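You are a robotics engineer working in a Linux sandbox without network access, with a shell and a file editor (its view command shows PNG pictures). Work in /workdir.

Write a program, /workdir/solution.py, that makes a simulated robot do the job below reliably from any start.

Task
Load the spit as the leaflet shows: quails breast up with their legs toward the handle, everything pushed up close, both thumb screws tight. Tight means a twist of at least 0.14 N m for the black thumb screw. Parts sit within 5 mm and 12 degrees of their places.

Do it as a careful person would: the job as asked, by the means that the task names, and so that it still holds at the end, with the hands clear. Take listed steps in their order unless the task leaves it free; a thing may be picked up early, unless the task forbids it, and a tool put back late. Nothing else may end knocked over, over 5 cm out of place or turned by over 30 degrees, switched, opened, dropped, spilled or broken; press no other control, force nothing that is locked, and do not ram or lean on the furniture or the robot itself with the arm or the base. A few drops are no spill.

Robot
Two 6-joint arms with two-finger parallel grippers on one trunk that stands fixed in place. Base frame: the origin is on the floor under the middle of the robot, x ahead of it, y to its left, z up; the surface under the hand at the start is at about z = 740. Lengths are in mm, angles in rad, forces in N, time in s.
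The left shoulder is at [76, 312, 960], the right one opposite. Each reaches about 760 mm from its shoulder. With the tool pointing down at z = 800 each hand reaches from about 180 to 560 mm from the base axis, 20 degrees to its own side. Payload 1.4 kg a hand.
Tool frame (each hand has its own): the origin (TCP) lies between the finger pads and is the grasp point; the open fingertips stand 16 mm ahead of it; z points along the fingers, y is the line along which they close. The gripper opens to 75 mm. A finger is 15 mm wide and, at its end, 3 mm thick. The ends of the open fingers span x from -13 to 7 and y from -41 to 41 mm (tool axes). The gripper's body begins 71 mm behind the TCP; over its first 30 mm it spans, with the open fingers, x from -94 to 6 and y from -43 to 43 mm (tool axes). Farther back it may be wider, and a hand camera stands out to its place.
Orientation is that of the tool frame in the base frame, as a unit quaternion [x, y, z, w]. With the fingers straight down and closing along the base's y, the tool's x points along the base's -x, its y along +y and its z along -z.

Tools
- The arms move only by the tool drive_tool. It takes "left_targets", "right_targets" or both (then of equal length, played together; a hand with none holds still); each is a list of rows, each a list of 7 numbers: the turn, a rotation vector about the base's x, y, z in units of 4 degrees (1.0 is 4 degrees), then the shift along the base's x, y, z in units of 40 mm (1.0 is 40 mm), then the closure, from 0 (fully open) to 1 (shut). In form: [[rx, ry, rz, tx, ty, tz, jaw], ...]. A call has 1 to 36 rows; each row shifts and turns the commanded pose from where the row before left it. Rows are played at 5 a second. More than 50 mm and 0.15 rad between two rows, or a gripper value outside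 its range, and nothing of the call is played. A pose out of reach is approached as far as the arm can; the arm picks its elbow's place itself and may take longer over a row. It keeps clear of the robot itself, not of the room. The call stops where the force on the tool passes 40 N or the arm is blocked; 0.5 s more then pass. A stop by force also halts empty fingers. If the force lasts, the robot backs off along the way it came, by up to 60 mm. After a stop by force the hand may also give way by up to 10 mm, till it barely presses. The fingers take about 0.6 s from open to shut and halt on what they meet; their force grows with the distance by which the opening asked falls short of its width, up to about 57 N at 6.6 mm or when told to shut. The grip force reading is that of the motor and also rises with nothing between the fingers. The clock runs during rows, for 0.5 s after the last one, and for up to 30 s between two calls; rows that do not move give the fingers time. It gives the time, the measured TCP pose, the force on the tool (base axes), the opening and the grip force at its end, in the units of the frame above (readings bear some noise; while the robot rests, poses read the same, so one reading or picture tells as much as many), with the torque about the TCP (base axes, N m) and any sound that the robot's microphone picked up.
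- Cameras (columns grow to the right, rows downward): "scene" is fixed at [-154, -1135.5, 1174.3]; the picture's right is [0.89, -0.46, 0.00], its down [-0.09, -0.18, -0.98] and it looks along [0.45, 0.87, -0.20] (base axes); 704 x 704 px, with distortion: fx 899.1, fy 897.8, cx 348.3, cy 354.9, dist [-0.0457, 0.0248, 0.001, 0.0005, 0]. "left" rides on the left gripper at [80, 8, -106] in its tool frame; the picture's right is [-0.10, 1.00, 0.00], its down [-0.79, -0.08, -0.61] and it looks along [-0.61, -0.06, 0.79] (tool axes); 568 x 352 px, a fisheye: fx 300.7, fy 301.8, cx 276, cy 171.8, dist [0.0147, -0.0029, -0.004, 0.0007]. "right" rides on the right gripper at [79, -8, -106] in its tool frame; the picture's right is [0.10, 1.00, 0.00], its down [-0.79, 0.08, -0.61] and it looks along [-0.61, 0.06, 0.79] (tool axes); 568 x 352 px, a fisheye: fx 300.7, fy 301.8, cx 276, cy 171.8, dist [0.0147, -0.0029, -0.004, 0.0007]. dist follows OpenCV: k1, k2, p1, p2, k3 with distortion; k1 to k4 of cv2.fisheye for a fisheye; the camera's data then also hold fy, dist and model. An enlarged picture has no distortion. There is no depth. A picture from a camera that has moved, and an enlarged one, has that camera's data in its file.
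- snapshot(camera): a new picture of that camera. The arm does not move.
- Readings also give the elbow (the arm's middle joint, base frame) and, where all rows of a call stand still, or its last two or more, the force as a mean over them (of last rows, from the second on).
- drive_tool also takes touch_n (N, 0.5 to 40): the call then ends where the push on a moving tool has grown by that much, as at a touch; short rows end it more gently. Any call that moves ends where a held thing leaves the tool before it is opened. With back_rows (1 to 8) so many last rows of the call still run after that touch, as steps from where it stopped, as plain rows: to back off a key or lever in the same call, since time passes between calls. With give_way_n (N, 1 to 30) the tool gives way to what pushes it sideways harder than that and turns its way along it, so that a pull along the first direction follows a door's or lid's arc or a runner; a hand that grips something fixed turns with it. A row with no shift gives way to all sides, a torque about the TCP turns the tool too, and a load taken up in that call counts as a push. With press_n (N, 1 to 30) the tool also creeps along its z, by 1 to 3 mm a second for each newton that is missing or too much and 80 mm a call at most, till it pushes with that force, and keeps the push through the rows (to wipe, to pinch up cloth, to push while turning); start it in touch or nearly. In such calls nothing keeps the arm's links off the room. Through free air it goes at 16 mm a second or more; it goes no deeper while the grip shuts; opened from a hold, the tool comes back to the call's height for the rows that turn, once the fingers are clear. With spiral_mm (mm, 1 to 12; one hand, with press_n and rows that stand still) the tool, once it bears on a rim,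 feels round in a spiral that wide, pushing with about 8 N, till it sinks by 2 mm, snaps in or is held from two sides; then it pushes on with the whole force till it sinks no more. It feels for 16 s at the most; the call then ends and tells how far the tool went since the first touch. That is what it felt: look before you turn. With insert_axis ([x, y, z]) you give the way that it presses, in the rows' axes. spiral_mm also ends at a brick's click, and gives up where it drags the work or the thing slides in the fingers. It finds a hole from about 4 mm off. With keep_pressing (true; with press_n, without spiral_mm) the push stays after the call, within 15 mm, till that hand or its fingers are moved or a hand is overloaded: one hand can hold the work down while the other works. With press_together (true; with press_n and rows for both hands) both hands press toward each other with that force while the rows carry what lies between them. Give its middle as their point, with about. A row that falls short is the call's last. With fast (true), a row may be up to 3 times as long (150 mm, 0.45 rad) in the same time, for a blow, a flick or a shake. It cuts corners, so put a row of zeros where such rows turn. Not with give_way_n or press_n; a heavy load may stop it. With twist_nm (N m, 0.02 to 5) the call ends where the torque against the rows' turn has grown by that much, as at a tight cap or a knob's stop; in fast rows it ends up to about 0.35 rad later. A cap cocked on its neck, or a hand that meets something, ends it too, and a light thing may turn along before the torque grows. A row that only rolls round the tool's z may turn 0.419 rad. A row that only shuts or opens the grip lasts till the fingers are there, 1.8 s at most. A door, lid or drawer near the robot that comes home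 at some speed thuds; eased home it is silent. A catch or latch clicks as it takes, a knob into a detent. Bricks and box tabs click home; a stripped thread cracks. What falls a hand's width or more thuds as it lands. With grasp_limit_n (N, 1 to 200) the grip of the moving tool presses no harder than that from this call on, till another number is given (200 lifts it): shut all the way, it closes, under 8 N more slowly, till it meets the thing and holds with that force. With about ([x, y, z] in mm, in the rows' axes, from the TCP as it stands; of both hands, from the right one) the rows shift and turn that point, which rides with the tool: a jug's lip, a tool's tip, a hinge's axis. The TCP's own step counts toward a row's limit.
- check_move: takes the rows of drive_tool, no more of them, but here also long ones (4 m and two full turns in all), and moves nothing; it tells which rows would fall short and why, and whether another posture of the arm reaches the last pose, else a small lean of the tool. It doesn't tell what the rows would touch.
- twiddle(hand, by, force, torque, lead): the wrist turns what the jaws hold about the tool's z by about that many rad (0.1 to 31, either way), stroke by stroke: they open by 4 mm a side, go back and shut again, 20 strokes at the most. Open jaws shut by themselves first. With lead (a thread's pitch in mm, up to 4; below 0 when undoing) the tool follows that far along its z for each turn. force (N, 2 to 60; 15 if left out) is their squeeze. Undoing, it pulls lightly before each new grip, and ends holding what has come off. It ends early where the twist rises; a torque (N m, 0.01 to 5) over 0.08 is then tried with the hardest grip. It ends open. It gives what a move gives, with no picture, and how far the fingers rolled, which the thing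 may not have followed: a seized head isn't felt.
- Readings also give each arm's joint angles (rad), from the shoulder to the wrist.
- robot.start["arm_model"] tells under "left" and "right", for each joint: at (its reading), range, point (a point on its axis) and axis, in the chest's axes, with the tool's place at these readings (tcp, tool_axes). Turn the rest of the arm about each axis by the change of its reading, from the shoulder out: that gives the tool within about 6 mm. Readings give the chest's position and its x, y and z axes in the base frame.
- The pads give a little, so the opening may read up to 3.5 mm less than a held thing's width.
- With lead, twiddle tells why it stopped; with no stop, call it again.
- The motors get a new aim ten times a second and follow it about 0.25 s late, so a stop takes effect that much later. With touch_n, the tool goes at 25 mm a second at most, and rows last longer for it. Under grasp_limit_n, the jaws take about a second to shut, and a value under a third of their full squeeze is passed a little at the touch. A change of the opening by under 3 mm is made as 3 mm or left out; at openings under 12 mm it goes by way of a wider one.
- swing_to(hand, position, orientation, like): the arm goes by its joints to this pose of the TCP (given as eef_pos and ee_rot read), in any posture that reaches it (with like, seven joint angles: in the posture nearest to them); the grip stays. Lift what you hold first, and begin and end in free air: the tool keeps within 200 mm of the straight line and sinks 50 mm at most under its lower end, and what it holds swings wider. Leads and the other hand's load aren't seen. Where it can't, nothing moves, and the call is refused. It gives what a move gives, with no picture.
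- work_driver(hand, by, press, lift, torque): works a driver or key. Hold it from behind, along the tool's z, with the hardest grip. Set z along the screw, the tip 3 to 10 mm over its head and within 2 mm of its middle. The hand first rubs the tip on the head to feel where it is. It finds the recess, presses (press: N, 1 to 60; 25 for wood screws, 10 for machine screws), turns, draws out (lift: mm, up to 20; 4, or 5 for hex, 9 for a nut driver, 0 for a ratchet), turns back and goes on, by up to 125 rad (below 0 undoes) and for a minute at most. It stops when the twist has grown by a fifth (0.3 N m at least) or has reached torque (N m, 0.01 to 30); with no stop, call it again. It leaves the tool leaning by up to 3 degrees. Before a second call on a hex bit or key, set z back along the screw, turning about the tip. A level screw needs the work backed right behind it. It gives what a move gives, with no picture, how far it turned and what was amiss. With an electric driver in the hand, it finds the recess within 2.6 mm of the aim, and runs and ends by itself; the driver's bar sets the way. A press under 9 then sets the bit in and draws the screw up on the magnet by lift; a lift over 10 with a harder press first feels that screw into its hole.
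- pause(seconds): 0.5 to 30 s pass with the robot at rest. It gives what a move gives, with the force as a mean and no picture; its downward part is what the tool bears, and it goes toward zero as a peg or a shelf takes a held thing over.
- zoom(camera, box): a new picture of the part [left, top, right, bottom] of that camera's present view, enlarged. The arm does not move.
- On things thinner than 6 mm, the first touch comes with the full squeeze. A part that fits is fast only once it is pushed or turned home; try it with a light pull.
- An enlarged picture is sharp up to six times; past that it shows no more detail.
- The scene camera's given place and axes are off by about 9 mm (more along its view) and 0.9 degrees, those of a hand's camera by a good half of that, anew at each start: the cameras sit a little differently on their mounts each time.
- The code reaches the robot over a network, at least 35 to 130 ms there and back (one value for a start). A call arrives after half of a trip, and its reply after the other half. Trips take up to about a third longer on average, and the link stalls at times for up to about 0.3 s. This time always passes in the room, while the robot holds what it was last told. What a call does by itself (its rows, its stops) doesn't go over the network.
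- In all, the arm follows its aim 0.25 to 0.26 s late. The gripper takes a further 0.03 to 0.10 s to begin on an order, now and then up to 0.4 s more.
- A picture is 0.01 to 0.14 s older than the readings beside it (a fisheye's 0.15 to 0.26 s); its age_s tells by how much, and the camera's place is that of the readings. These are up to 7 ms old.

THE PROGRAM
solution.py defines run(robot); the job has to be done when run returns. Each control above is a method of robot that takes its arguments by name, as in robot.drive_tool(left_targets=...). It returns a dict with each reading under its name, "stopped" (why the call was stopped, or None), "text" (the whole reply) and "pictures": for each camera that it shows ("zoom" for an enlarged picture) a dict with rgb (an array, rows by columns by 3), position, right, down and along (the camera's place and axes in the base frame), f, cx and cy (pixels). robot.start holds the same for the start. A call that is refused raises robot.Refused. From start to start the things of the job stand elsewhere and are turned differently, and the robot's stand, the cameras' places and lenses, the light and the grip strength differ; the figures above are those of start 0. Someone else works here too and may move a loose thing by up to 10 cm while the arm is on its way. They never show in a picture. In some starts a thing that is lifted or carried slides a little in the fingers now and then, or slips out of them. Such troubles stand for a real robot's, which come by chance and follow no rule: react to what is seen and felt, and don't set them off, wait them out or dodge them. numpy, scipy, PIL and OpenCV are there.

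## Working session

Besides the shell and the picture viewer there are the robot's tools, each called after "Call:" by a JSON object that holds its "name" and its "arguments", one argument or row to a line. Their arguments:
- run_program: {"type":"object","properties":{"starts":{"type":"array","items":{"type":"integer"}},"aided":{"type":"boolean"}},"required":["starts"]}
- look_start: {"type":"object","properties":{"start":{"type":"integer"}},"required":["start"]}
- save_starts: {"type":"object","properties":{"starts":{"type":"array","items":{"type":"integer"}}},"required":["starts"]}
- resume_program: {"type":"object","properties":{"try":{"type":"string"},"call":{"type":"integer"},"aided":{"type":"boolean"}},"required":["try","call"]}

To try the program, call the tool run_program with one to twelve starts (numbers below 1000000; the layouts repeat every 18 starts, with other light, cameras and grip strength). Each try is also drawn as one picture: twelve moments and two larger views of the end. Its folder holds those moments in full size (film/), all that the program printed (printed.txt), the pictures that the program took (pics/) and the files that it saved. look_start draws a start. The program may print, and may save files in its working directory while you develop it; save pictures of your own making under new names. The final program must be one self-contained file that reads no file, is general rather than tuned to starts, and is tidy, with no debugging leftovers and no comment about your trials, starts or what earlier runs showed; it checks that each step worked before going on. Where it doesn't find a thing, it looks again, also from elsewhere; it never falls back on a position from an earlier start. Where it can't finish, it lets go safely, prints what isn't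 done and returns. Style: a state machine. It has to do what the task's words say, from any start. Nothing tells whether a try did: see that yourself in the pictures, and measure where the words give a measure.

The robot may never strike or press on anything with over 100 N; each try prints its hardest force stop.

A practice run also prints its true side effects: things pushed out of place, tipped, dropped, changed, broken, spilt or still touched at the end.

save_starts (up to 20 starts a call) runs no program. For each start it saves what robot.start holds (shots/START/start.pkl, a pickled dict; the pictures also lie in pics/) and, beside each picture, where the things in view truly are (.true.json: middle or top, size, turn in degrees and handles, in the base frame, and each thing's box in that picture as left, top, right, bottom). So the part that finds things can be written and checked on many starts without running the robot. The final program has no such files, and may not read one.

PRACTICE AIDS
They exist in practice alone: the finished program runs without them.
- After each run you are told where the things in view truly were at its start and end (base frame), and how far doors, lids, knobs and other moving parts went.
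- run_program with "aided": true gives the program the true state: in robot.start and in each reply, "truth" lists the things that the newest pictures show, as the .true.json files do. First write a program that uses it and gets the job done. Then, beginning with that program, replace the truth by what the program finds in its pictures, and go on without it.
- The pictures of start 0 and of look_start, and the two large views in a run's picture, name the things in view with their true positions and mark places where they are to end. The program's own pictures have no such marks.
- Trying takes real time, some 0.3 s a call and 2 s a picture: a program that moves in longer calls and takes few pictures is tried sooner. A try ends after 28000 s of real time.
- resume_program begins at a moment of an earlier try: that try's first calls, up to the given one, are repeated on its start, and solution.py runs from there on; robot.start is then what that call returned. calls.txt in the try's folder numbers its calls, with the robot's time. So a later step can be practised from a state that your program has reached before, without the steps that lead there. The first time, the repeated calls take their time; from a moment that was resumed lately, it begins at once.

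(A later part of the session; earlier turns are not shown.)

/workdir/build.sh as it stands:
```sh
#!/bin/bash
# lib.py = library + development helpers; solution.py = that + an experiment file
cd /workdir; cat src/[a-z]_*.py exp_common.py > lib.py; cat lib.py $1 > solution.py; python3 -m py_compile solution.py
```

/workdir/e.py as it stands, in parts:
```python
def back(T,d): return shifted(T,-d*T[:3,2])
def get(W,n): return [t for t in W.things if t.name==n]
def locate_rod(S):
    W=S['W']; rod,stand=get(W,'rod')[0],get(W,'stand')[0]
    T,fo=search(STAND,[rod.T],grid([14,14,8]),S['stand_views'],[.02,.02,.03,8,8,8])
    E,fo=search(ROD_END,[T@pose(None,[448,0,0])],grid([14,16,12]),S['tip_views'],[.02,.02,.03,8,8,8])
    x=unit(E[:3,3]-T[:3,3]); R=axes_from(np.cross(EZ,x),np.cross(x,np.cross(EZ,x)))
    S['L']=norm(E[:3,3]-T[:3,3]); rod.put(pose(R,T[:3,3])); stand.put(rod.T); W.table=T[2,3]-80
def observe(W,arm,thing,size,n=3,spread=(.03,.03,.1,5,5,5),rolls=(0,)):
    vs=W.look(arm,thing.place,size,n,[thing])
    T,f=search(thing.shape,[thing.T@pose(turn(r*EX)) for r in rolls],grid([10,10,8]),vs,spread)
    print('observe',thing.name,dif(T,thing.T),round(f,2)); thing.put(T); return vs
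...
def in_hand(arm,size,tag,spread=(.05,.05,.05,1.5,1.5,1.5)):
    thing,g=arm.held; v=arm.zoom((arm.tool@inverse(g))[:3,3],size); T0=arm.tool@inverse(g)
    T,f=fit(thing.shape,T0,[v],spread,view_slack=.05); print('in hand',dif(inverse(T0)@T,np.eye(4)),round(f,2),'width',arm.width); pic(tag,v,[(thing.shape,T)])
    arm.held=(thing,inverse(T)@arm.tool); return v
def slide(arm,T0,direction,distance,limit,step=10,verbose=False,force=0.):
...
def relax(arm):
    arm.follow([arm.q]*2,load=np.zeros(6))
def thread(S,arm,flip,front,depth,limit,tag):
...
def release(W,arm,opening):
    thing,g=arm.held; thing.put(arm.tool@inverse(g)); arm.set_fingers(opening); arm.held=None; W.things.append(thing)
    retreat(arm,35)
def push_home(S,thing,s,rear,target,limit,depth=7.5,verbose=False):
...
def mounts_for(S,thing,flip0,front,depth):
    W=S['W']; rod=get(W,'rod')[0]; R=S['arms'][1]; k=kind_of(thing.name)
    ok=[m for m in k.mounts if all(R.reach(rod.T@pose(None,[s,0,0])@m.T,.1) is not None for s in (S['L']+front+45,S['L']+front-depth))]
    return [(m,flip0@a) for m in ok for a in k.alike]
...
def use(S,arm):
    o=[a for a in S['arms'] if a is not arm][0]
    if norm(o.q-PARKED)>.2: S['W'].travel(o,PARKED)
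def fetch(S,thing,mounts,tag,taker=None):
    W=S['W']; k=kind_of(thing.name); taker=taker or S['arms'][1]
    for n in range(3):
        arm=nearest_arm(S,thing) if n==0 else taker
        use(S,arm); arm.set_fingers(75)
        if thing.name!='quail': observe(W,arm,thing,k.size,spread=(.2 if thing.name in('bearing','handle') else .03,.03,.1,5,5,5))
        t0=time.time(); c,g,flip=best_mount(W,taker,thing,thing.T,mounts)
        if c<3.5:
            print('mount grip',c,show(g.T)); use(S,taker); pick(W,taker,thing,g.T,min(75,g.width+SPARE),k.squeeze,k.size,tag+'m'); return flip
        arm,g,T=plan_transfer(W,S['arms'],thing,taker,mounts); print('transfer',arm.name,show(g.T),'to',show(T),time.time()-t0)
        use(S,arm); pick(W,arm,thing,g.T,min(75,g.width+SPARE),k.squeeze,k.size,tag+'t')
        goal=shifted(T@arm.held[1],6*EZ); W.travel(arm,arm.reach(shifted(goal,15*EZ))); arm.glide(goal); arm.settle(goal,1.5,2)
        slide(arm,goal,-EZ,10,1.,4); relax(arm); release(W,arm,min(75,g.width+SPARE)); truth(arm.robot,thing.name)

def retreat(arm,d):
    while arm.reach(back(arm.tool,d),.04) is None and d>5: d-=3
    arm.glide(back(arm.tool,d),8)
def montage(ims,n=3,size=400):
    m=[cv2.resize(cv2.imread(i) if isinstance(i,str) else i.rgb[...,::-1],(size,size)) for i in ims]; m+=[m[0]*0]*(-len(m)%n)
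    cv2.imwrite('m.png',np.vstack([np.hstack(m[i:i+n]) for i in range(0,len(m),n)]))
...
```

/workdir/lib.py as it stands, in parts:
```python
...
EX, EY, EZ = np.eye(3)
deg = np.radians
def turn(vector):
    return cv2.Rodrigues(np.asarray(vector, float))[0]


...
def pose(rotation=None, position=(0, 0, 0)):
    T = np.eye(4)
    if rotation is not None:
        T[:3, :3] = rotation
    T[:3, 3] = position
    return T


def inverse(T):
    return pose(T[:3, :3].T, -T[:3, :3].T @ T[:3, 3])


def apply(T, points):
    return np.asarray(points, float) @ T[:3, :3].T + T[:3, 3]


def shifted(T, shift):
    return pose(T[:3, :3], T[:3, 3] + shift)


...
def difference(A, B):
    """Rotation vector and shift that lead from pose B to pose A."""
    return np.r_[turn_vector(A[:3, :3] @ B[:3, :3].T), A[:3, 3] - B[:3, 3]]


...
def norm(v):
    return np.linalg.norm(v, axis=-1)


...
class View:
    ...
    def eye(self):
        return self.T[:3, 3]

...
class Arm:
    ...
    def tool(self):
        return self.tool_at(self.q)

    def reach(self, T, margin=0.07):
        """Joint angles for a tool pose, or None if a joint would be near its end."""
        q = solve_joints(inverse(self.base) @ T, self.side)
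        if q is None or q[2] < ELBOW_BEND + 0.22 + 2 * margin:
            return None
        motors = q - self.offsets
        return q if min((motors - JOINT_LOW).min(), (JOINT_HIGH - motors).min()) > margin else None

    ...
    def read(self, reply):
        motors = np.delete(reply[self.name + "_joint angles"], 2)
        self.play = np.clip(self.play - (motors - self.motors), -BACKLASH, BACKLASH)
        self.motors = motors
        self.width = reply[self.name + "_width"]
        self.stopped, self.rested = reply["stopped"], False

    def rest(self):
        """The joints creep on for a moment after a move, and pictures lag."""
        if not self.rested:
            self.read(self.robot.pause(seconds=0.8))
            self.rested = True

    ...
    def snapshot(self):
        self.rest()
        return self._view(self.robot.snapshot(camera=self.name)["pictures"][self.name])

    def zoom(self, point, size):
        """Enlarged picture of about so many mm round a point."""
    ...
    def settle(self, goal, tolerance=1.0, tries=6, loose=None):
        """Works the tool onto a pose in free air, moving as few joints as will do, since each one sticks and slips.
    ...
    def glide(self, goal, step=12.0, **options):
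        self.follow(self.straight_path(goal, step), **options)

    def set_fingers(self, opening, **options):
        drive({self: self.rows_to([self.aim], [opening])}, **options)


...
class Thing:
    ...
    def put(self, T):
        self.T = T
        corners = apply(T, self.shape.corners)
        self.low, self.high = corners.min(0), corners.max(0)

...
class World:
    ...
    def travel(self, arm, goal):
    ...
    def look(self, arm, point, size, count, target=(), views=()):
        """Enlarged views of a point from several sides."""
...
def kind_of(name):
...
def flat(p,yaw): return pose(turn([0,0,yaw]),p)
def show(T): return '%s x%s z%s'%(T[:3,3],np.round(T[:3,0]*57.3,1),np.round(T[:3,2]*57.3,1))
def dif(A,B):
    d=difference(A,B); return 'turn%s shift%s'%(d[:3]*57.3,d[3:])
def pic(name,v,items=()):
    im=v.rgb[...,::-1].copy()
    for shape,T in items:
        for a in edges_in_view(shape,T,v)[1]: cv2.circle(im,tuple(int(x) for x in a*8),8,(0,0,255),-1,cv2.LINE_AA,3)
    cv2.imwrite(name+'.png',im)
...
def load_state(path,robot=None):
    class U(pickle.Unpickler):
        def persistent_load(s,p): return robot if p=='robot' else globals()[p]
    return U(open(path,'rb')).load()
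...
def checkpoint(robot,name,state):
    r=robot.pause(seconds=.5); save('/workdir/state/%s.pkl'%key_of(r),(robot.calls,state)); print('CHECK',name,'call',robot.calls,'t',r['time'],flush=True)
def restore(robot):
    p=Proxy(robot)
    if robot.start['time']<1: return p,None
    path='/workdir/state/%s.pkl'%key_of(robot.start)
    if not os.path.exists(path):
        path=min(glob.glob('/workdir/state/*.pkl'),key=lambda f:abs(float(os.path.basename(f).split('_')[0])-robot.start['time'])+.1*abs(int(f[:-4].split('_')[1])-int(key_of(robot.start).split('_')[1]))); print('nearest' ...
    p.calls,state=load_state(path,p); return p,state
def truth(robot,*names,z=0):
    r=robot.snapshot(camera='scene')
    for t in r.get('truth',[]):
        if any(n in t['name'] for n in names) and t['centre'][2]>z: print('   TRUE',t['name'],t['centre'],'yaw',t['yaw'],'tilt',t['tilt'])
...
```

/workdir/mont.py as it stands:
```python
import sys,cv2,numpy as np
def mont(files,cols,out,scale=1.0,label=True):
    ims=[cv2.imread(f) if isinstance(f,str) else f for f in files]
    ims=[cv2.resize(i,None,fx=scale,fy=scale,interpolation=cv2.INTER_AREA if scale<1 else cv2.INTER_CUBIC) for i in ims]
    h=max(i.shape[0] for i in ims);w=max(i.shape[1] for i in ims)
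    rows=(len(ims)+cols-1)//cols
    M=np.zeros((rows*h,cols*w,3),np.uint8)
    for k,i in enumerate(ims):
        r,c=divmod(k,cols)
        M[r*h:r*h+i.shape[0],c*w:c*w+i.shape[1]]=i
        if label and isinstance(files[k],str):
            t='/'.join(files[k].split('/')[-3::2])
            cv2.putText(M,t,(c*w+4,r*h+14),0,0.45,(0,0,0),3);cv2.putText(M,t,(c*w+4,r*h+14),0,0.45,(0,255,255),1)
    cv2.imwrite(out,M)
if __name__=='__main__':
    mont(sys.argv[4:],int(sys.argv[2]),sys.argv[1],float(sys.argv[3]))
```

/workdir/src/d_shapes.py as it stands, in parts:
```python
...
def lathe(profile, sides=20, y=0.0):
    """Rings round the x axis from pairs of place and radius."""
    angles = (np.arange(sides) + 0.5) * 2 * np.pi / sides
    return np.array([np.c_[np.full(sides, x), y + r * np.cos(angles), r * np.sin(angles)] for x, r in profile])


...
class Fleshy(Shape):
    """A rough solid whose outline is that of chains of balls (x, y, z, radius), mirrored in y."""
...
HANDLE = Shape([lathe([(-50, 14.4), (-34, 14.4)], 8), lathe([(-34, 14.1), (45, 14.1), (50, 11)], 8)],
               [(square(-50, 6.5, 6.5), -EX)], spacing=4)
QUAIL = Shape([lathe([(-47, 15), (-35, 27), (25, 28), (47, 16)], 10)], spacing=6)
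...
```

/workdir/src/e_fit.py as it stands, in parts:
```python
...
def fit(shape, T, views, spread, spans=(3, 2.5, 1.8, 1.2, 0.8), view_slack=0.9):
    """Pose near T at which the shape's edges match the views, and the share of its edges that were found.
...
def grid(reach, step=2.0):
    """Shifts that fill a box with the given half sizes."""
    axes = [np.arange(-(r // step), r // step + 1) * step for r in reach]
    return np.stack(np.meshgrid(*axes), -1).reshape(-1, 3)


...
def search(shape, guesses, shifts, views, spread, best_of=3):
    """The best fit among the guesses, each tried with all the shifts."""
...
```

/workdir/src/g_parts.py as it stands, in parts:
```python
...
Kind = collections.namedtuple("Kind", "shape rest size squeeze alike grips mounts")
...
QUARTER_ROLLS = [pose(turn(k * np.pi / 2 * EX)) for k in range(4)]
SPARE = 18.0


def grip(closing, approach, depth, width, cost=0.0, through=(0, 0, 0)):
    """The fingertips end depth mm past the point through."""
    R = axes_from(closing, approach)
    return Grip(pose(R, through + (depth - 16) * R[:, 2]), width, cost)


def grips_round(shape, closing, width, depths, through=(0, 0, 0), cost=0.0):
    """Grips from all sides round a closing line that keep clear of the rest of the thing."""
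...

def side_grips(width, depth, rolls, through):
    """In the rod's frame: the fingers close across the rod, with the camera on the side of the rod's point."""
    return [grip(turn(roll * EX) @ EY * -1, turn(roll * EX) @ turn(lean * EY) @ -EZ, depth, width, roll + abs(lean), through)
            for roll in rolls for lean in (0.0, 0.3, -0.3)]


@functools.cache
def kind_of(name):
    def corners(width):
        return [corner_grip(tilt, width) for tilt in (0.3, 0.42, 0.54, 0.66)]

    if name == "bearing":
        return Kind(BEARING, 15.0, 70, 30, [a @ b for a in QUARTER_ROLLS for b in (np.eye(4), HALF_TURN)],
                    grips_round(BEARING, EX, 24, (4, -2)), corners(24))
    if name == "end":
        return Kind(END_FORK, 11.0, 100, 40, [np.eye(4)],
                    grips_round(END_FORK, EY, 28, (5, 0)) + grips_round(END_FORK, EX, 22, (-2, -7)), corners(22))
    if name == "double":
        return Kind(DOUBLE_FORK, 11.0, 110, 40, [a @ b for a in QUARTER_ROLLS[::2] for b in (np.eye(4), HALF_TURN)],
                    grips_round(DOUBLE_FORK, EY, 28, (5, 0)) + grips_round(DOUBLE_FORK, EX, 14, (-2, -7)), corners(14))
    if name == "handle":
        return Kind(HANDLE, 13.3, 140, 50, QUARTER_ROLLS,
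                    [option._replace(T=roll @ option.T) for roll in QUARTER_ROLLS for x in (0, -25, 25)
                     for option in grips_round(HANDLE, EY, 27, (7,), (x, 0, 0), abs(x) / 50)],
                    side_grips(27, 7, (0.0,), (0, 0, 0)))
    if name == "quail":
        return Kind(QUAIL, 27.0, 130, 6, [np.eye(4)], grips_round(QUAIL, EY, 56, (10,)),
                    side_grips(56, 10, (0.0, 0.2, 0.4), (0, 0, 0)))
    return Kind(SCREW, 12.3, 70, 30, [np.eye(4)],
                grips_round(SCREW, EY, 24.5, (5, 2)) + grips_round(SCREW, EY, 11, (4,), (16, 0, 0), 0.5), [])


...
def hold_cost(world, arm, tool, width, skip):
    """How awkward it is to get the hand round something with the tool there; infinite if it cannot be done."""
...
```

```bash
cd /workdir; python3 - <<'E'
p='/workdir/src/d_shapes.py'; s=open(p).read()
a=s.index('QUAIL = '); b=s.index('\n',a)
s=s[:a]+'''QUAIL = Fleshy([lathe([(-47, 19), (-35, 27), (22, 27), (47, 13)], 10) + 5.5 * EZ], [
    [(-34.7, 13.0, 4.9, 8.9), (-23.9, 5.9, 1.0, 18.5), (25.3, 2.2, -6.2, 12.1)],                             # flank
    [(-36.4, 9.9, 19.0, 8.8), (-24.8, 7.6, 20.4, 12.1), (-8.6, 9.6, 19.7, 9.5)],                             # breast
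    [(6.1, 17.3, 15.2, 10.1), (26.8, 14.2, 16.2, 6.4), (38.7, 9.5, 11.7, 3.8), (43.5, 7.6, 10.0, 4.4)],      # leg
    [(4.7, 12.3, -5.4, 13.4), (16.3, 11.1, -4.1, 13.6)],                                                     # thigh
    [(-21.7, 23.4, -3.1, 3.0), (-13.0, 25.0, -6.1, 3.9), (-39.3, 21.3, -14.1, 3.4)],                         # wing
    [(-42.1, 4.4, -10.9, 4.9), (-42.1, 0.0, -10.9, 4.9)],                                                    # neck
    [(29.7, 0.0, -8.8, 9.2), (41.5, 0.0, -9.8, 3.8)]])                                                       # tail'''+s[b:]
open(p,'w').write(s)
E
./build.sh; cat > t1.py <<'E'
from dev import *
res=load_state('v/qc.pkl'); ch,Ts=load_state('v/qm.pkl'); rng=np.random.default_rng(0)
def tint(v,k):
    w=copy.copy(v); w._slopes={}; w.maps={}; l=np.log(cv2.GaussianBlur(v.rgb.astype(np.float32),(0,0),1)+12); red=(l[...,0]-l[...,1])-.6*(l[...,1]-l[...,2])
    w.rgb=np.dstack([np.exp(np.clip(red,-.02,.13)*k)*100-25]*2+[v.rgb[...,1]**.3*30]).astype(np.float32); return w
for mode in (0,2.5):
  for (n,(_,vc)),T in zip(res.items(),Ts):
    T=T@pose(None,[0,0,.5]); vs=[tint(v,mode) if mode else v for v,c in vc]; errs=[];t=time.time()
    for k in range(6):
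        if n=='B':
            sub=[vs[k%5]]; T0=T@pose(turn(rng.normal(0,[.03,.04,.06])),rng.normal(0,[2,1,2])); F,f=fit(QUAIL,T0,sub,[.04,.06,.08,3,2,3],spans=(6,4,3,2,1.5,1.2),view_slack=.05)
        else:
            sub=[vs[i] for i in rng.choice(len(vs),3,replace=False)]; T0=T@pose(turn(rng.normal(0,[.01,.01,.08])),rng.normal(0,[4,4,2])); F,f=search(QUAIL,[T0],grid([10,10,4]),sub,[.02,.02,.1,5,5,4])
        d=difference(inverse(T)@F,np.eye(4)); errs.append(np.r_[d[:3]*57.3,d[3:],f*100])
    errs=np.array(errs); print(mode,n,'mean',errs.mean(0),'rms',(errs[:,:6]**2).mean(0)**.5,round((time.time()-t)/6,2))
E
python3 t1.py
```

```text
0 A mean [-0.3  0.3  2.3  1.1 -0.8  0.2 44.7] rms [0.4 0.5 4.4 2.  1.3 0.9] 0.21
0 B mean [-0.9 -1.2  0.5 -0.3  0.1  0.8 55.6] rms [1.9 1.5 1.3 1.5 0.7 1.4] 0.12
0 C mean [ 0.2 -0.3 -0.7  0.3 -0.7  0.1 37. ] rms [0.7 0.4 3.9 0.9 1.4 0.9] 0.16
0 D mean [-0.3  0.2 -0.2  0.1 -0.2  0.1 58.4] rms [0.5 0.5 0.4 0.5 0.4 0.4] 0.19
0 E mean [-0.3 -0.2 -1.3  0.1 -1.  -0.4 46. ] rms [0.7 0.4 2.5 0.9 1.4 0.8] 0.22
2.5 A mean [-0.3 -0.1  0.6  0.1 -0.1  0.3 43.7] rms [0.7 0.7 1.8 0.4 0.7 1. ] 0.29
2.5 B mean [-0.3 -0.3  0.3 -0.3  0.  -1.8 54.9] rms [1.2 1.3 0.8 0.9 0.4 2.5] 0.07
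2.5 C mean [-0.3  0.3  1.  -0.5  0.2 -0.9 43.5] rms [0.5 0.4 2.3 1.3 1.1 1.6] 0.11
2.5 D mean [-0.2  0.2 -0.2 -0.  -0.1  0.2 53.5] rms [0.4 0.4 0.4 0.3 0.5 0.4] 0.15
2.5 E mean [-0.   0.3  0.6 -0.7 -0.  -1.7 33.4] rms [0.5 0.7 1.8 1.4 0.9 2.3] 0.15
```

```bash
cd /workdir; python3 - <<'E'
p='src/g_parts.py'; s=open(p).read()
a=s.index('def side_grips'); b=s.index('@functools.cache')
s=s[:a]+'''def side_grips(width, depth, rolls, through, ways=(1,)):
    """In the rod's frame: the fingers close across the rod; way 1 has the camera toward the rod's point."""
    return [grip(turn(roll * EX) @ EY * -way, turn(roll * EX) @ turn(lean * EY) @ -EZ, depth, width,
                 roll + abs(lean), through) for way in ways for roll in rolls for lean in (0.0, 0.3, -0.3)]


'''+s[b:]
s=s.replace('''Kind(QUAIL, 27.0, 130, 6, [np.eye(4)], grips_round(QUAIL, EY, 56, (10,)),
                    side_grips(56, 10, (0.0, 0.2, 0.4), (0, 0, 0)))''','''Kind(QUAIL, 21.5, 130, 18, [np.eye(4)], grips_round(QUAIL, EY, 56, (11,), QUAIL_WAIST),
                    side_grips(56, 13, (0.0, 0.2, 0.35), QUAIL_WAIST))''')
s=s.replace("SPARE = 18.0","SPARE = 18.0\nQUAIL_WAIST = (-6, 0, 4)")
open(p,'w').write(s)
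s=open('skills_dev.py').read()
s=s.replace("if thing.name!='quail': observe(","observe(").replace("T,f=search(thing.shape,[thing.T@pose(turn(r*EX)) for r in rolls]","T,f=search(thing.shape,[thing.T@pose(turn(r*EX)) for r in rolls]")
s+='''
QS=(5,4,3,2.5,2,1.5,1.2)
def quail_in_hand(arm,tag):
    thing,g=arm.held; T0=arm.tool@inverse(g); v=arm.zoom(T0[:3,3],140); T0=arm.tool@inverse(g)
    T,f=fit(QUAIL,T0,[v],[.03,.04,.08,3,2,1.5],spans=QS,view_slack=.05); print('quail in hand',dif(inverse(T0)@T,np.eye(4)),round(f,2),'width',arm.width); pic(tag,v,[(QUAIL,T)])
    arm.held=(thing,inverse(T)@arm.tool); return v
def carry(S,q,arm,target,limit=5):
    W=S['W']; rod=get(W,'rod')[0]; d=-rod.T[:3,0]; slot=lambda s,g:rod.T@pose(None,[s,0,0])@g
    def furthest(arm,g,s):
        while s>target-8 and all(arm.reach(back(slot(s-5,g),b),.08) is not None for b in (0,30)): s-=5
        return s
    for n in range(4):
        g=arm.held[1]; s=apply(inverse(rod.T),(arm.tool@inverse(g))[:3,3])[0]; end=furthest(arm,g,s); print('carry',arm.name,s,end)
        stop=max(end,target+45) if end<target else max(end,target+60)
        if s>stop: slide(arm,slot(s,g),d,s-stop,limit,25)
        if end<target:
            quail_in_hand(arm,'q_tines'); g=arm.held[1]; T0=slot(target+42,g); arm.glide(T0,5); arm.settle(T0,1.,4,EY); print(dif(arm.tool,T0)); truth(arm.robot,'quail',z=790)
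            got,F=slide(arm,T0,d,50,limit,7,True); relax(arm); release(W,arm,75); truth(arm.robot,'quail',z=790); return target+42-got
        relax(arm); release(W,arm,75); truth(arm.robot,'quail',z=790); s=apply(inverse(rod.T),q.place)[0]
        opts=[(max(furthest(a,m.T,s),target-8)+30*(m.cost+hold_cost(W,a,slot(s,m.T),56,(q,rod))),k,a,m) for a in S['arms'] for k,m in enumerate(side_grips(56,13,(0,.2,.4,.6,.8),QUAIL_WAIST,(1,-1)))]
        c,_,arm,m=min(opts,key=lambda o:o[:2]); print('regrip',arm.name,c,show(m.T)); use(S,arm); arm.set_fingers(75); q.put(slot(s,np.eye(4)))
        W.travel(arm,arm.reach(back(q.T@m.T,30))); v=arm.zoom(q.place,140); T,f=fit(QUAIL,q.T,[v],[.03,.01,.05,4,3,1.5],spans=QS,view_slack=.05); print('on rod',dif(T,q.T),f); pic('q_rod',v,[(QUAIL,T)])
        goal=T@m.T; arm.glide(goal,8); arm.settle(goal,1.5,3); arm.held=(q,inverse(T)@arm.tool); W.things.remove(q); arm.set_fingers(0,grasp_limit_n=18); quail_in_hand(arm,'q_regrip')
'''
open('skills_dev.py','w').write(s)
E
cat > exp6.py <<'E'
def run(robot):
    robot,S=restore(robot); L,R=S['arms']; W=S['W']; rod=get(W,'rod')[0]; Ln=S['L']
    q,g=R.held; R.rested=False
    d=get(W,'double')[0]
    quail_in_hand(R,'q0')
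    s=carry(S,q,R,92); print('quail at',s)
    checkpoint(robot,'quail home',S)
    f=fetch(S,d,mounts_for(S,d,np.eye(4),7,50),'d')
    s=thread(S,R,f,7,50,6,'d3'); release(W,R,32); truth(robot,'double',z=790)
    push_home(S,d,s,7,142,6,verbose=True); truth(robot,'',z=790)
    checkpoint(robot,'double home',S); L.set_fingers(75)
    montage(['q0.png','q_rod.png','q_regrip.png','q_tines.png','d3_tip.png','dm_pre.png']+W.look(L,d.place,150,3,[q,d,rod]))
E
cat skills_dev.py exp6.py > e.py; ./build.sh e.py
```

```text
(no output)
```

Call:
{"name": "resume_program", "arguments": {
  "try": "020_start8",
  "call": 423,
  "aided": true
}}

```text
start 8: the program crashed; ended at 965 s after 165 calls; force stops 0; side effects: none; picture: runs/022_start8/film.png
truly, at the start (base frame, mm): brass spit bearing middle [452.0, 221.0, 755.0], turned -68.0 degrees; end fork middle [330.0, 175.0, 756.0], turned -19.0 degrees; raw quail middle [350.0, -38.0, 771.0], turned -81.0 degrees; double fork middle [463.0, 439.0, 751.0], turned -178.0 degrees; raw quail middle [359.0, -164.0, 771.0], turned -90.0 degrees; double fork middle [534.0, 233.0, 751.0], turned -103.0 degrees; raw quail middle [369.0, -289.0, 771.0], turned -82.0 degrees; end fork middle [464.0, 106.0, 756.0], turned -149.0 degrees; wooden spit handle middle [518.0, -45.0, 753.0], turned 45.0 degrees; black thumb screw middle [392.0, 358.0, 753.0], turned -89.0 degrees; black thumb screw middle [425.0, 310.0, 753.0], turned 173.0 degrees; steel quail tray middle [359.0, -163.0, 747.0], turned -85.0 degrees; thumb screw holder middle [340.0, 415.0, 749.0], turned -90.0 degrees
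truly, at the end (base frame, mm): brass spit bearing middle [541.0, 328.0, 819.0], turned -90.0 degrees; end fork middle [539.0, 286.0, 825.0], turned -94.0 degrees; raw quail middle [541.0, 221.0, 824.0], turned -103.0 degrees; double fork middle [540.0, 151.0, 820.0], turned 83.0 degrees; raw quail middle [359.0, -164.0, 771.0], turned -90.0 degrees; double fork middle [534.0, 233.0, 751.0], turned -103.0 degrees; raw quail middle [369.0, -289.0, 771.0], turned -82.0 degrees; end fork middle [464.0, 106.0, 756.0], turned -149.0 degrees; wooden spit handle middle [518.0, -45.0, 753.0], turned 45.0 degrees; black thumb screw middle [392.0, 358.0, 753.0], turned -89.0 degrees; black thumb screw middle [425.0, 310.0, 753.0], turned 173.0 degrees; leaflet middle [730.0, 11.0, 873.0], turned -78.0 degrees; thumb screw holder middle [340.0, 415.0, 749.0], turned -90.0 degrees; steel quail tray middle [359.0, -163.0, 747.0], turned -85.0 degrees
unt grip 0.2917816142190721 [-0.  11.4 20.5] x[ -0.   52.3 -23.4] z[  0.  -23.4 -52.3]
pregrasp turn[ 0.2  0.2 -0.3] shift[-0.6 -0.1 -0.5] 0.74
at grasp turn[-0.2 -0.   0. ] shift[1.3 0.5 0.1]
width 13.4 38.5
in hand turn[ 0.7 -0.6  1. ] shift[-0.2  0.1  0.3] 0.76 width 13.4
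in hand turn[-0.8 -0.8  0.6] shift[ 0.1  0.2 -0.2] 0.76 width 13.4
tip turn[-0. -0.  0.] shift[0.1 0.1 0.2] 0.83
before turn[-0.2  0.1 -0.1] shift[ 0.  -0.4 -0.9]
   TRUE double fork [540.0, -63.0, 819.0] yaw 89.0 tilt 0
right tilt 0.75 from 406.2961893135599 to 176.29618931355992
  blocked 232.84799679953457 6.0 None
pushed to 183.44819251402535 target 142
   TRUE double fork [540.0, 151.0, 820.0] yaw 83.0 tilt 2
   TRUE brass spit bearing [541.0, 328.0, 819.0] yaw -90.0 tilt 0
   TRUE end fork [539.0, 286.0, 825.0] yaw -94.0 tilt 0
   TRUE raw quail [541.0, 221.0, 824.0] yaw -104.0 tilt 1
   TRUE double fork [540.0, 151.0, 820.0] yaw 83.0 tilt 1
   TRUE leaflet [730.0, 11.0, 873.0] yaw -78.0 tilt 0
CHECK double home call 581 t 957.0
   !! call 583 drive_tool {'left hand out of reach, approached as far as the arm can': 'row 18 (row 18: the arm would meet the other arm; short by 26.0 mm and 0.052 rad)'}
   !! call 585 drive_tool {'left hand out of reach, approached as far as the arm can': 'row 1 (row 1: the arm would meet the other arm; short by 47.0 mm and 0.07 rad)'}
   !! call 587 drive_tool {'left hand out of reach, approached as far as the arm can': 'row 1 (row 1: the arm would meet the other arm; short by 44.0 mm and 0.07 rad)'}
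Traceback (most recent call last):
  File "solution.py", line 1401, in run
    montage(['q0.png','q_rod.png','q_regrip.png','q_tines.png','d3_tip.png','dm_pre.png']+W.look(L,d.place,150,3,[q,d,rod]))
                                                                                          ~~~~~~^^^^^^^^^^^^^^^^^^^^^^^^^^^
  File "solution.py", line 1053, in look
    self.travel(arm, self.viewpoint(arm, point, target, [unit(point - view.eye) for view in views]))
    ~~~~~~~~~~~^^^^^^^^^^^^^^^^^^^^^^^^^^^^^^^^^^^^^^^^^^^^^^^^^^^^^^^^^^^^^^^^^^^^^^^^^^^^^^^^^^^^^
  File "solution.py", line 1023, in travel
    raise Trouble("the %s arm does not get to where it is sent" % arm.name)
<run_path>.Trouble: the left arm does not get to where it is sent
```

```bash
cd /workdir; head -32 runs/022_start8/printed.txt | cut -c1-150; cd runs/022_start8; python3 ../../mont.py ../../v/a.png 4 0.75 q0.png q_rod.png q_regrip.png q_tines.png; ls film
```

```text
quail in hand turn[ 0.3 -0.2 -3.8] shift[ 2.7 -0.2 -1. ] 0.58 width 52.1
carry right 381.7689001625739 381.7689001625739
   TRUE raw quail [541.0, -39.0, 824.0] yaw -93.0 tilt 0
regrip left 114.28173859974001 [-6.9 -1.1  6.6] x[-54.7   6.6 -15.6] z[ 16.9  21.3 -50.4]
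on rod turn[-0.  -0.2 -2.3] shift[1.2 1.4 1.4] 0.6166079022522447
quail in hand turn[-0.   0.1  0.8] shift[ 0.8 -0.2 -0.3] 0.34 width 54.6
carry left 380.68932980285075 80.68932980285075
quail in hand turn[-0.2 -0.2  1. ] shift[-0.6  0.6  0. ] 0.3 width 53.5
turn[0.  0.6 0.2] shift[-3.7  0.1 -3.2]
   TRUE raw quail [537.0, 199.0, 824.0] yaw -100.0 tilt 2
  slide 8.5/7.1 F 0.0 turn[0.3 0.6 0.1] shift[-2.9 -0.  -2.7] [0.5, -0.6, -3.7] 53.5 
  slide 15.7/15.5 F 0.0 turn[0.1 0.6 0.1] shift[-2.4 -0.  -2.2] [-0.7, -0.4, -3.8] 53.5 
  slide 17.3/22.7 F 0.0 turn[-0.5  0.5 -0.7] shift[-1.8 -0.  -2. ] [4.4, -2.6, -2.5] 53.5 
  slide 22.5/24.3 F 1.0 turn[-0.3  0.1 -0.1] shift[ 0.2  0.  -1.5] [5.8, -1.9, -2.8] 53.5 
  slide 24.3/29.5 F 1.3 turn[-0.2 -0.  -0.4] shift[ 0.7  0.  -0.6] [5.1, -4.1, -3.7] 53.5 
  slide 24.8/31.3 F 2.2 turn[-0.3 -0.  -0.7] shift[ 0.3  0.  -1.1] [7.8, -4.5, -3.0] 53.5 
  slide 26.6/31.8 F 3.4 turn[-0.2 -0.1 -0.7] shift[ 0.7  0.  -1. ] [5.8, -5.8, -4.4] 53.5 
  slide 26.7/33.6 F 4.3 turn[-0.2 -0.1 -0.7] shift[ 0.7  0.  -1. ] [5.7, -8.2, -3.3] 53.5 
  slide 27.2/33.7 F 5.0 turn[-0.1 -0.1 -0.8] shift[ 0.6  0.  -1.2] [6.2, -8.4, -3.8] 53.5 
  blocked 27.15436429615559 5.0 None
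   TRUE raw quail [542.0, 221.0, 824.0] yaw -102.0 tilt 0
quail at 106.84563570384441
CHECK quail home call 474 t 770.6
observe double turn[-0.  -0.6  0.3] shift[-5.1  5.4  1.2] 0.77
transfer left [ 8.   0.  13.9] x[ 49.6   0.  -28.6] z[-28.6   0.  -49.6] to [ 470.  -130.   749.4] x[-49.6  28.6   0. ] z[ 0.   0.  57.3] 0.5755283832
pregrasp turn[-0.  -0.1  0.1] shift[0.5 0.  0.7] 0.67
at grasp turn[ 0.4 -0.1 -0.1] shift[0.3 0.3 0.5]
width 27.4 35.0
in hand turn[-0.  -0.6  0.4] shift[ 0.2 -1.  -1. ] 0.66 width 27.4
  blocked 6.228894989308628 1.0 None
   TRUE double fork [480.0, -138.0, 751.0] yaw 148.0 tilt 0
   TRUE double fork [534.0, 233.0, 751.0] yaw -103.0 tilt 0
00_693s.png
01_700s.png
02_737s.png
03_754s.png
04_769s.png
05_811s.png
06_879s.png
07_908s.png
08_956s.png
09_956s.png
10_956s.png
11_965s.png
```

View /workdir/v/a.png

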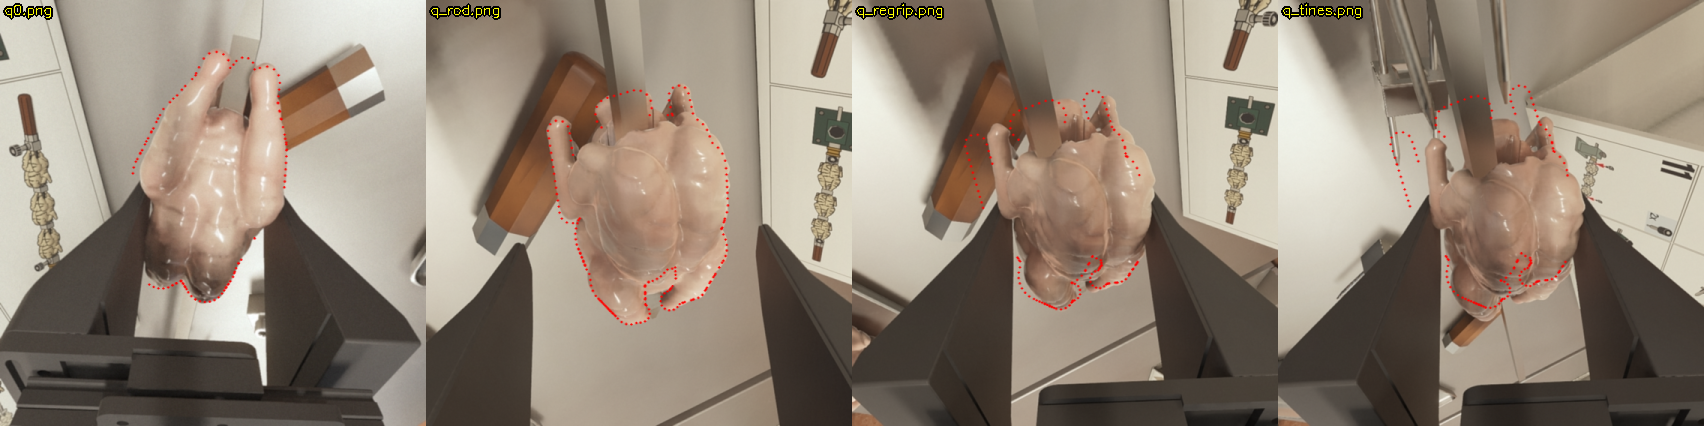

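```bash
cd /workdir; cat > exp6.py <<'E'
def run(robot):
    robot,S=restore(robot); L,R=S['arms']; W=S['W']; locate_rod(S)
    q=get(W,'quail')[2]; R.set_fingers(75)
    def tq():
        t=min([t for t in robot.snapshot(camera='right')['truth'] if t['name']=='raw quail'],key=lambda t:norm(np.array(t['centre'])-q.place)); return np.array(t['centre']),t['yaw'],t['tilt']
    q.put(shifted(q.T,[3,3,-3])); observe(W,R,q,130,spread=(.02,.02,.1,5,5,4)); P,yaw,_=tq(); off=q.place-P; print(show(q.T),P,yaw,off)
    for way in (1,-1):
      for x0,lean in ((-20,0),(-8,0),(4,0),(16,0),(-6*way,.4),(8*way,.4),(20*way,.4)):
        line=''
        for mis in (6,-6):
            P,yaw,tilt=tq(); q.put(flat(P+off,deg(yaw+.8)))
            g=grip(-way*EY,turn(-way*lean*EY)@-EZ,14,56,0,(x0,0,4)); goal=q.T@pose(turn(deg(mis)*EZ))@g.T
            try:
                if mis>0: W.travel(R,R.reach(back(goal,40)))
                R.glide(goal,10); R.settle(goal,1.5,2)
            except Exception as e: print(e); continue
            R.set_fingers(0,grasp_limit_n=18); R.set_fingers(0); w=R.width; P2,y2,t2=tq(); R.rest()
            hy=np.degrees(np.arctan2(*(R.tool[:2,0]*way)[::-1])); line+='   mis %+d: w %.1f rel yaw %+.1f tilt %d dP %s'%(mis,w,(hy-y2-.8+180)%360-180,t2,P2-P)
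            R.set_fingers(75)
        print('way',way,'x0',x0,'lean',lean,line); retreat(R,40)
E
cat skills_dev.py exp6.py > e.py; ./build.sh e.py
```

```text
(no output)
```

Call:
{"name": "resume_program", "arguments": {
  "try": "013_start8",
  "call": 162,
  "aided": true
}}

```text
start 8: the program ran to its end; ended at 592 s after 268 calls; force stops 0; side effects: none; picture: runs/023_start8/film.png
truly, at the start (base frame, mm): brass spit bearing middle [452.0, 221.0, 755.0], turned -68.0 degrees; end fork middle [330.0, 175.0, 756.0], turned -19.0 degrees; raw quail middle [350.0, -38.0, 771.0], turned -81.0 degrees; double fork middle [463.0, 439.0, 751.0], turned -178.0 degrees; raw quail middle [359.0, -164.0, 771.0], turned -90.0 degrees; double fork middle [534.0, 233.0, 751.0], turned -103.0 degrees; raw quail middle [369.0, -289.0, 771.0], turned -82.0 degrees; end fork middle [464.0, 106.0, 756.0], turned -149.0 degrees; wooden spit handle middle [518.0, -45.0, 753.0], turned 45.0 degrees; black thumb screw middle [392.0, 358.0, 753.0], turned -89.0 degrees; black thumb screw middle [425.0, 310.0, 753.0], turned 173.0 degrees; steel quail tray middle [359.0, -163.0, 747.0], turned -85.0 degrees; thumb screw holder middle [340.0, 415.0, 749.0], turned -90.0 degrees
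truly, at the end (base frame, mm): brass spit bearing middle [452.0, 221.0, 755.0], turned -68.0 degrees; end fork middle [330.0, 175.0, 756.0], turned -19.0 degrees; raw quail middle [349.0, -38.0, 771.0], turned -81.0 degrees; raw quail middle [356.0, -165.0, 771.0], turned -92.0 degrees; double fork middle [534.0, 233.0, 751.0], turned -103.0 degrees; raw quail middle [363.0, -289.0, 771.0], turned -67.0 degrees; end fork middle [464.0, 106.0, 756.0], turned -149.0 degrees; wooden spit handle middle [518.0, -45.0, 753.0], turned 45.0 degrees; black thumb screw middle [392.0, 358.0, 753.0], turned -89.0 degrees; black thumb screw middle [425.0, 310.0, 753.0], turned 173.0 degrees; steel quail tray middle [359.0, -163.0, 747.0], turned -85.0 degrees; thumb screw holder middle [340.0, 415.0, 749.0], turned -90.0 degrees
observe quail turn[0.5 0.3 0.6] shift[ 1.9 -2.2 -0.4] 0.53
[ 361.1 -287.8  763.1] x[  8.5 -56.7  -0.6] z[ 0.3 -0.5 57.3] [ 369. -289.  771.] -82.0 [-7.9  1.2 -7.9]
way 1 x0 -20 lean 0    mis +6: w 53.8 rel yaw +6.1 tilt 0 dP [0. 0. 0.]   mis -6: w 54.9 rel yaw -5.5 tilt 0 dP [1. 0. 0.]
way 1 x0 -8 lean 0    mis +6: w 54.3 rel yaw +6.3 tilt 0 dP [-1. -1.  0.]   mis -6: w 54.3 rel yaw -5.3 tilt 0 dP [2. 0. 0.]
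way 1 x0 4 lean 0    mis +6: w 51.8 rel yaw +4.0 tilt 3 dP [1. 0. 0.]   mis -6: w 51.5 rel yaw -5.2 tilt 0 dP [1. 1. 0.]
way 1 x0 16 lean 0    mis +6: w 50.7 rel yaw +6.1 tilt 0 dP [0. 0. 0.]   mis -6: w 50.7 rel yaw -7.3 tilt 0 dP [1. 0. 0.]
way 1 x0 -6 lean 0.4    mis +6: w 54.3 rel yaw +6.7 tilt 0 dP [2. 1. 0.]   mis -6: w 54.6 rel yaw -6.0 tilt 0 dP [0. 0. 0.]
way 1 x0 8 lean 0.4    mis +6: w 51.5 rel yaw +2.8 tilt 3 dP [-2. -1.  0.]   mis -6: w 51.0 rel yaw -5.7 tilt 0 dP [0. 1. 0.]
way 1 x0 20 lean 0.4    mis +6: w 50.4 rel yaw +6.1 tilt 3 dP [ 1. -1.  0.]   mis -6: w 50.4 rel yaw -7.0 tilt 0 dP [1. 0. 0.]
way -1 x0 -20 lean 0    mis +6: w 54.0 rel yaw +3.8 tilt 1 dP [-1. -1.  0.]   mis -6: w 54.3 rel yaw -6.4 tilt 0 dP [-1.  0.  0.]
way -1 x0 -8 lean 0    mis +6: w 54.0 rel yaw +3.1 tilt 1 dP [-1. -1.  0.]   mis -6: w 53.8 rel yaw -4.5 tilt 0 dP [2. 0. 0.]
way -1 x0 4 lean 0    mis +6: w 51.2 rel yaw +4.6 tilt 4 dP [-1.  1.  0.]   mis -6: w 52.1 rel yaw -6.3 tilt 0 dP [-1. -1.  0.]
way -1 x0 16 lean 0    mis +6: w 49.3 rel yaw +5.2 tilt 0 dP [1. 1. 0.]   mis -6: w 49.6 rel yaw -6.8 tilt 2 dP [0. 0. 0.]
way -1 x0 6 lean 0.4    mis +6: w 52.1 rel yaw +2.9 tilt 4 dP [1. 1. 0.]   mis -6: w 51.2 rel yaw -5.3 tilt 2 dP [1. 1. 0.]
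way -1 x0 -8 lean 0.4    mis +6: w 54.0 rel yaw +5.3 tilt 1 dP [ 0. -1.  0.]   mis -6: w 54.3 rel yaw -4.6 tilt 0 dP [2. 0. 0.]
way -1 x0 -20 lean 0.4    mis +6: w 53.5 rel yaw +4.4 tilt 1 dP [-1. -1.  0.]   mis -6: w 54.9 rel yaw -6.9 tilt 0 dP [1. 0. 0.]
```

```bash
cd /workdir; cat > exp6.py <<'E'
def run(robot):
    robot,S=restore(robot); L,R=S['arms']; W=S['W']; locate_rod(S); rod=get(W,'rod')[0]
    h=get(W,'handle')[0]; k=kind_of('handle')
    vs=W.look(R,h.place,140,3,[h])
    for r in (0,np.pi/4):
        T,f=search(HANDLE,[h.T@pose(turn(r*EX))],grid([10,10,8]),vs,(.1,.03,.1,5,5,5)); print(r,f)
    mounts=[(m,a) for m in side_grips(27,7,(0,.2),(10,0,0)) for a in k.alike if all(R.reach(rod.T@pose(None,[s,0,0])@m.T,.1) is not None for s in (S['L']+95,S['L']-30))]
    print(len(mounts))
    f=fetch(S,h,mounts,'h'); checkpoint(robot,'handle held',S)
    thing,g=R.held; Ln=S['L']
    slot=lambda s,g,r=rod.T: r@pose(None,[s,0,0])@f@g
    W.travel(R,R.reach(slot(Ln+85,g))); R.glide(slot(Ln+60,g)); R.settle(slot(Ln+60,g),1.5,3,EY)
    v=in_hand(R,200,'h_tip',(.1,.05,.05,2,2,2)); g=R.held[1]; T0=slot(Ln+55,g); R.glide(T0,5); R.settle(T0,1.2,4,EY); truth(robot,'handle')
    print(slide(R,T0,-rod.T[:3,0],100,25,10,True)); truth(robot,'handle'); relax(R); truth(robot,'handle')
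    T0=R.tool; print(slide(R,T0,rod.T[:3,0],12,10,6,True)); truth(robot,'handle')
    montage(vs+['hm_pre.png','hm_held.png','h_tip.png'])
E
cat skills_dev.py exp6.py > e.py; ./build.sh e.py
```

```text
(no output)
```

Call:
{"name": "resume_program", "arguments": {
  "try": "013_start8",
  "call": 162,
  "aided": true
}}

```text
start 8: the program crashed; ended at 275 s after 19 calls; force stops 0; side effects: none; picture: runs/024_start8/film.png
truly, at the start (base frame, mm): brass spit bearing middle [452.0, 221.0, 755.0], turned -68.0 degrees; end fork middle [330.0, 175.0, 756.0], turned -19.0 degrees; raw quail middle [350.0, -38.0, 771.0], turned -81.0 degrees; double fork middle [463.0, 439.0, 751.0], turned -178.0 degrees; raw quail middle [359.0, -164.0, 771.0], turned -90.0 degrees; double fork middle [534.0, 233.0, 751.0], turned -103.0 degrees; raw quail middle [369.0, -289.0, 771.0], turned -82.0 degrees; end fork middle [464.0, 106.0, 756.0], turned -149.0 degrees; wooden spit handle middle [518.0, -45.0, 753.0], turned 45.0 degrees; black thumb screw middle [392.0, 358.0, 753.0], turned -89.0 degrees; black thumb screw middle [425.0, 310.0, 753.0], turned 173.0 degrees; steel quail tray middle [359.0, -163.0, 747.0], turned -85.0 degrees; thumb screw holder middle [340.0, 415.0, 749.0], turned -90.0 degrees
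truly, at the end (base frame, mm): brass spit bearing middle [452.0, 221.0, 755.0], turned -68.0 degrees; end fork middle [330.0, 175.0, 756.0], turned -19.0 degrees; raw quail middle [350.0, -38.0, 771.0], turned -81.0 degrees; double fork middle [463.0, 439.0, 751.0], turned -178.0 degrees; raw quail middle [359.0, -164.0, 771.0], turned -90.0 degrees; double fork middle [534.0, 233.0, 751.0], turned -103.0 degrees; raw quail middle [369.0, -289.0, 771.0], turned -82.0 degrees; end fork middle [464.0, 106.0, 756.0], turned -149.0 degrees; wooden spit handle middle [518.0, -45.0, 753.0], turned 45.0 degrees; black thumb screw middle [392.0, 358.0, 753.0], turned -89.0 degrees; black thumb screw middle [425.0, 310.0, 753.0], turned 173.0 degrees; steel quail tray middle [359.0, -163.0, 747.0], turned -85.0 degrees; leaflet middle [730.0, 11.0, 873.0], turned -78.0 degrees; thumb screw holder middle [340.0, 415.0, 749.0], turned -90.0 degrees
0 0.6451905266587352
0.7853981633974483 0.6018370201696922
12
observe handle turn[0.1 0.1 0.8] shift[2.8 6.8 1.6] 0.45
Traceback (most recent call last):
  File "solution.py", line 1398, in run
    f=fetch(S,h,mounts,'h'); checkpoint(robot,'handle held',S)
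  File "solution.py", line 1356, in fetch
    arm,g,T=plan_transfer(W,S['arms'],thing,taker,mounts); print('transfer',arm.name,show(g.T),'to',show(T),time.time()-t0)
            ~~~~~~~~~~~~~^^^^^^^^^^^^^^^^^^^^^^^^^^^^^^^^
  File "solution.py", line 1172, in plan_transfer
    raise Trouble("no way to take the %s" % thing.name)
<run_path>.Trouble: no way to take the handle
```

View /workdir/runs/024_start8/m.png

```text
The path /workdir/runs/024_start8/m.png does not exist. Please provide a valid path.
```

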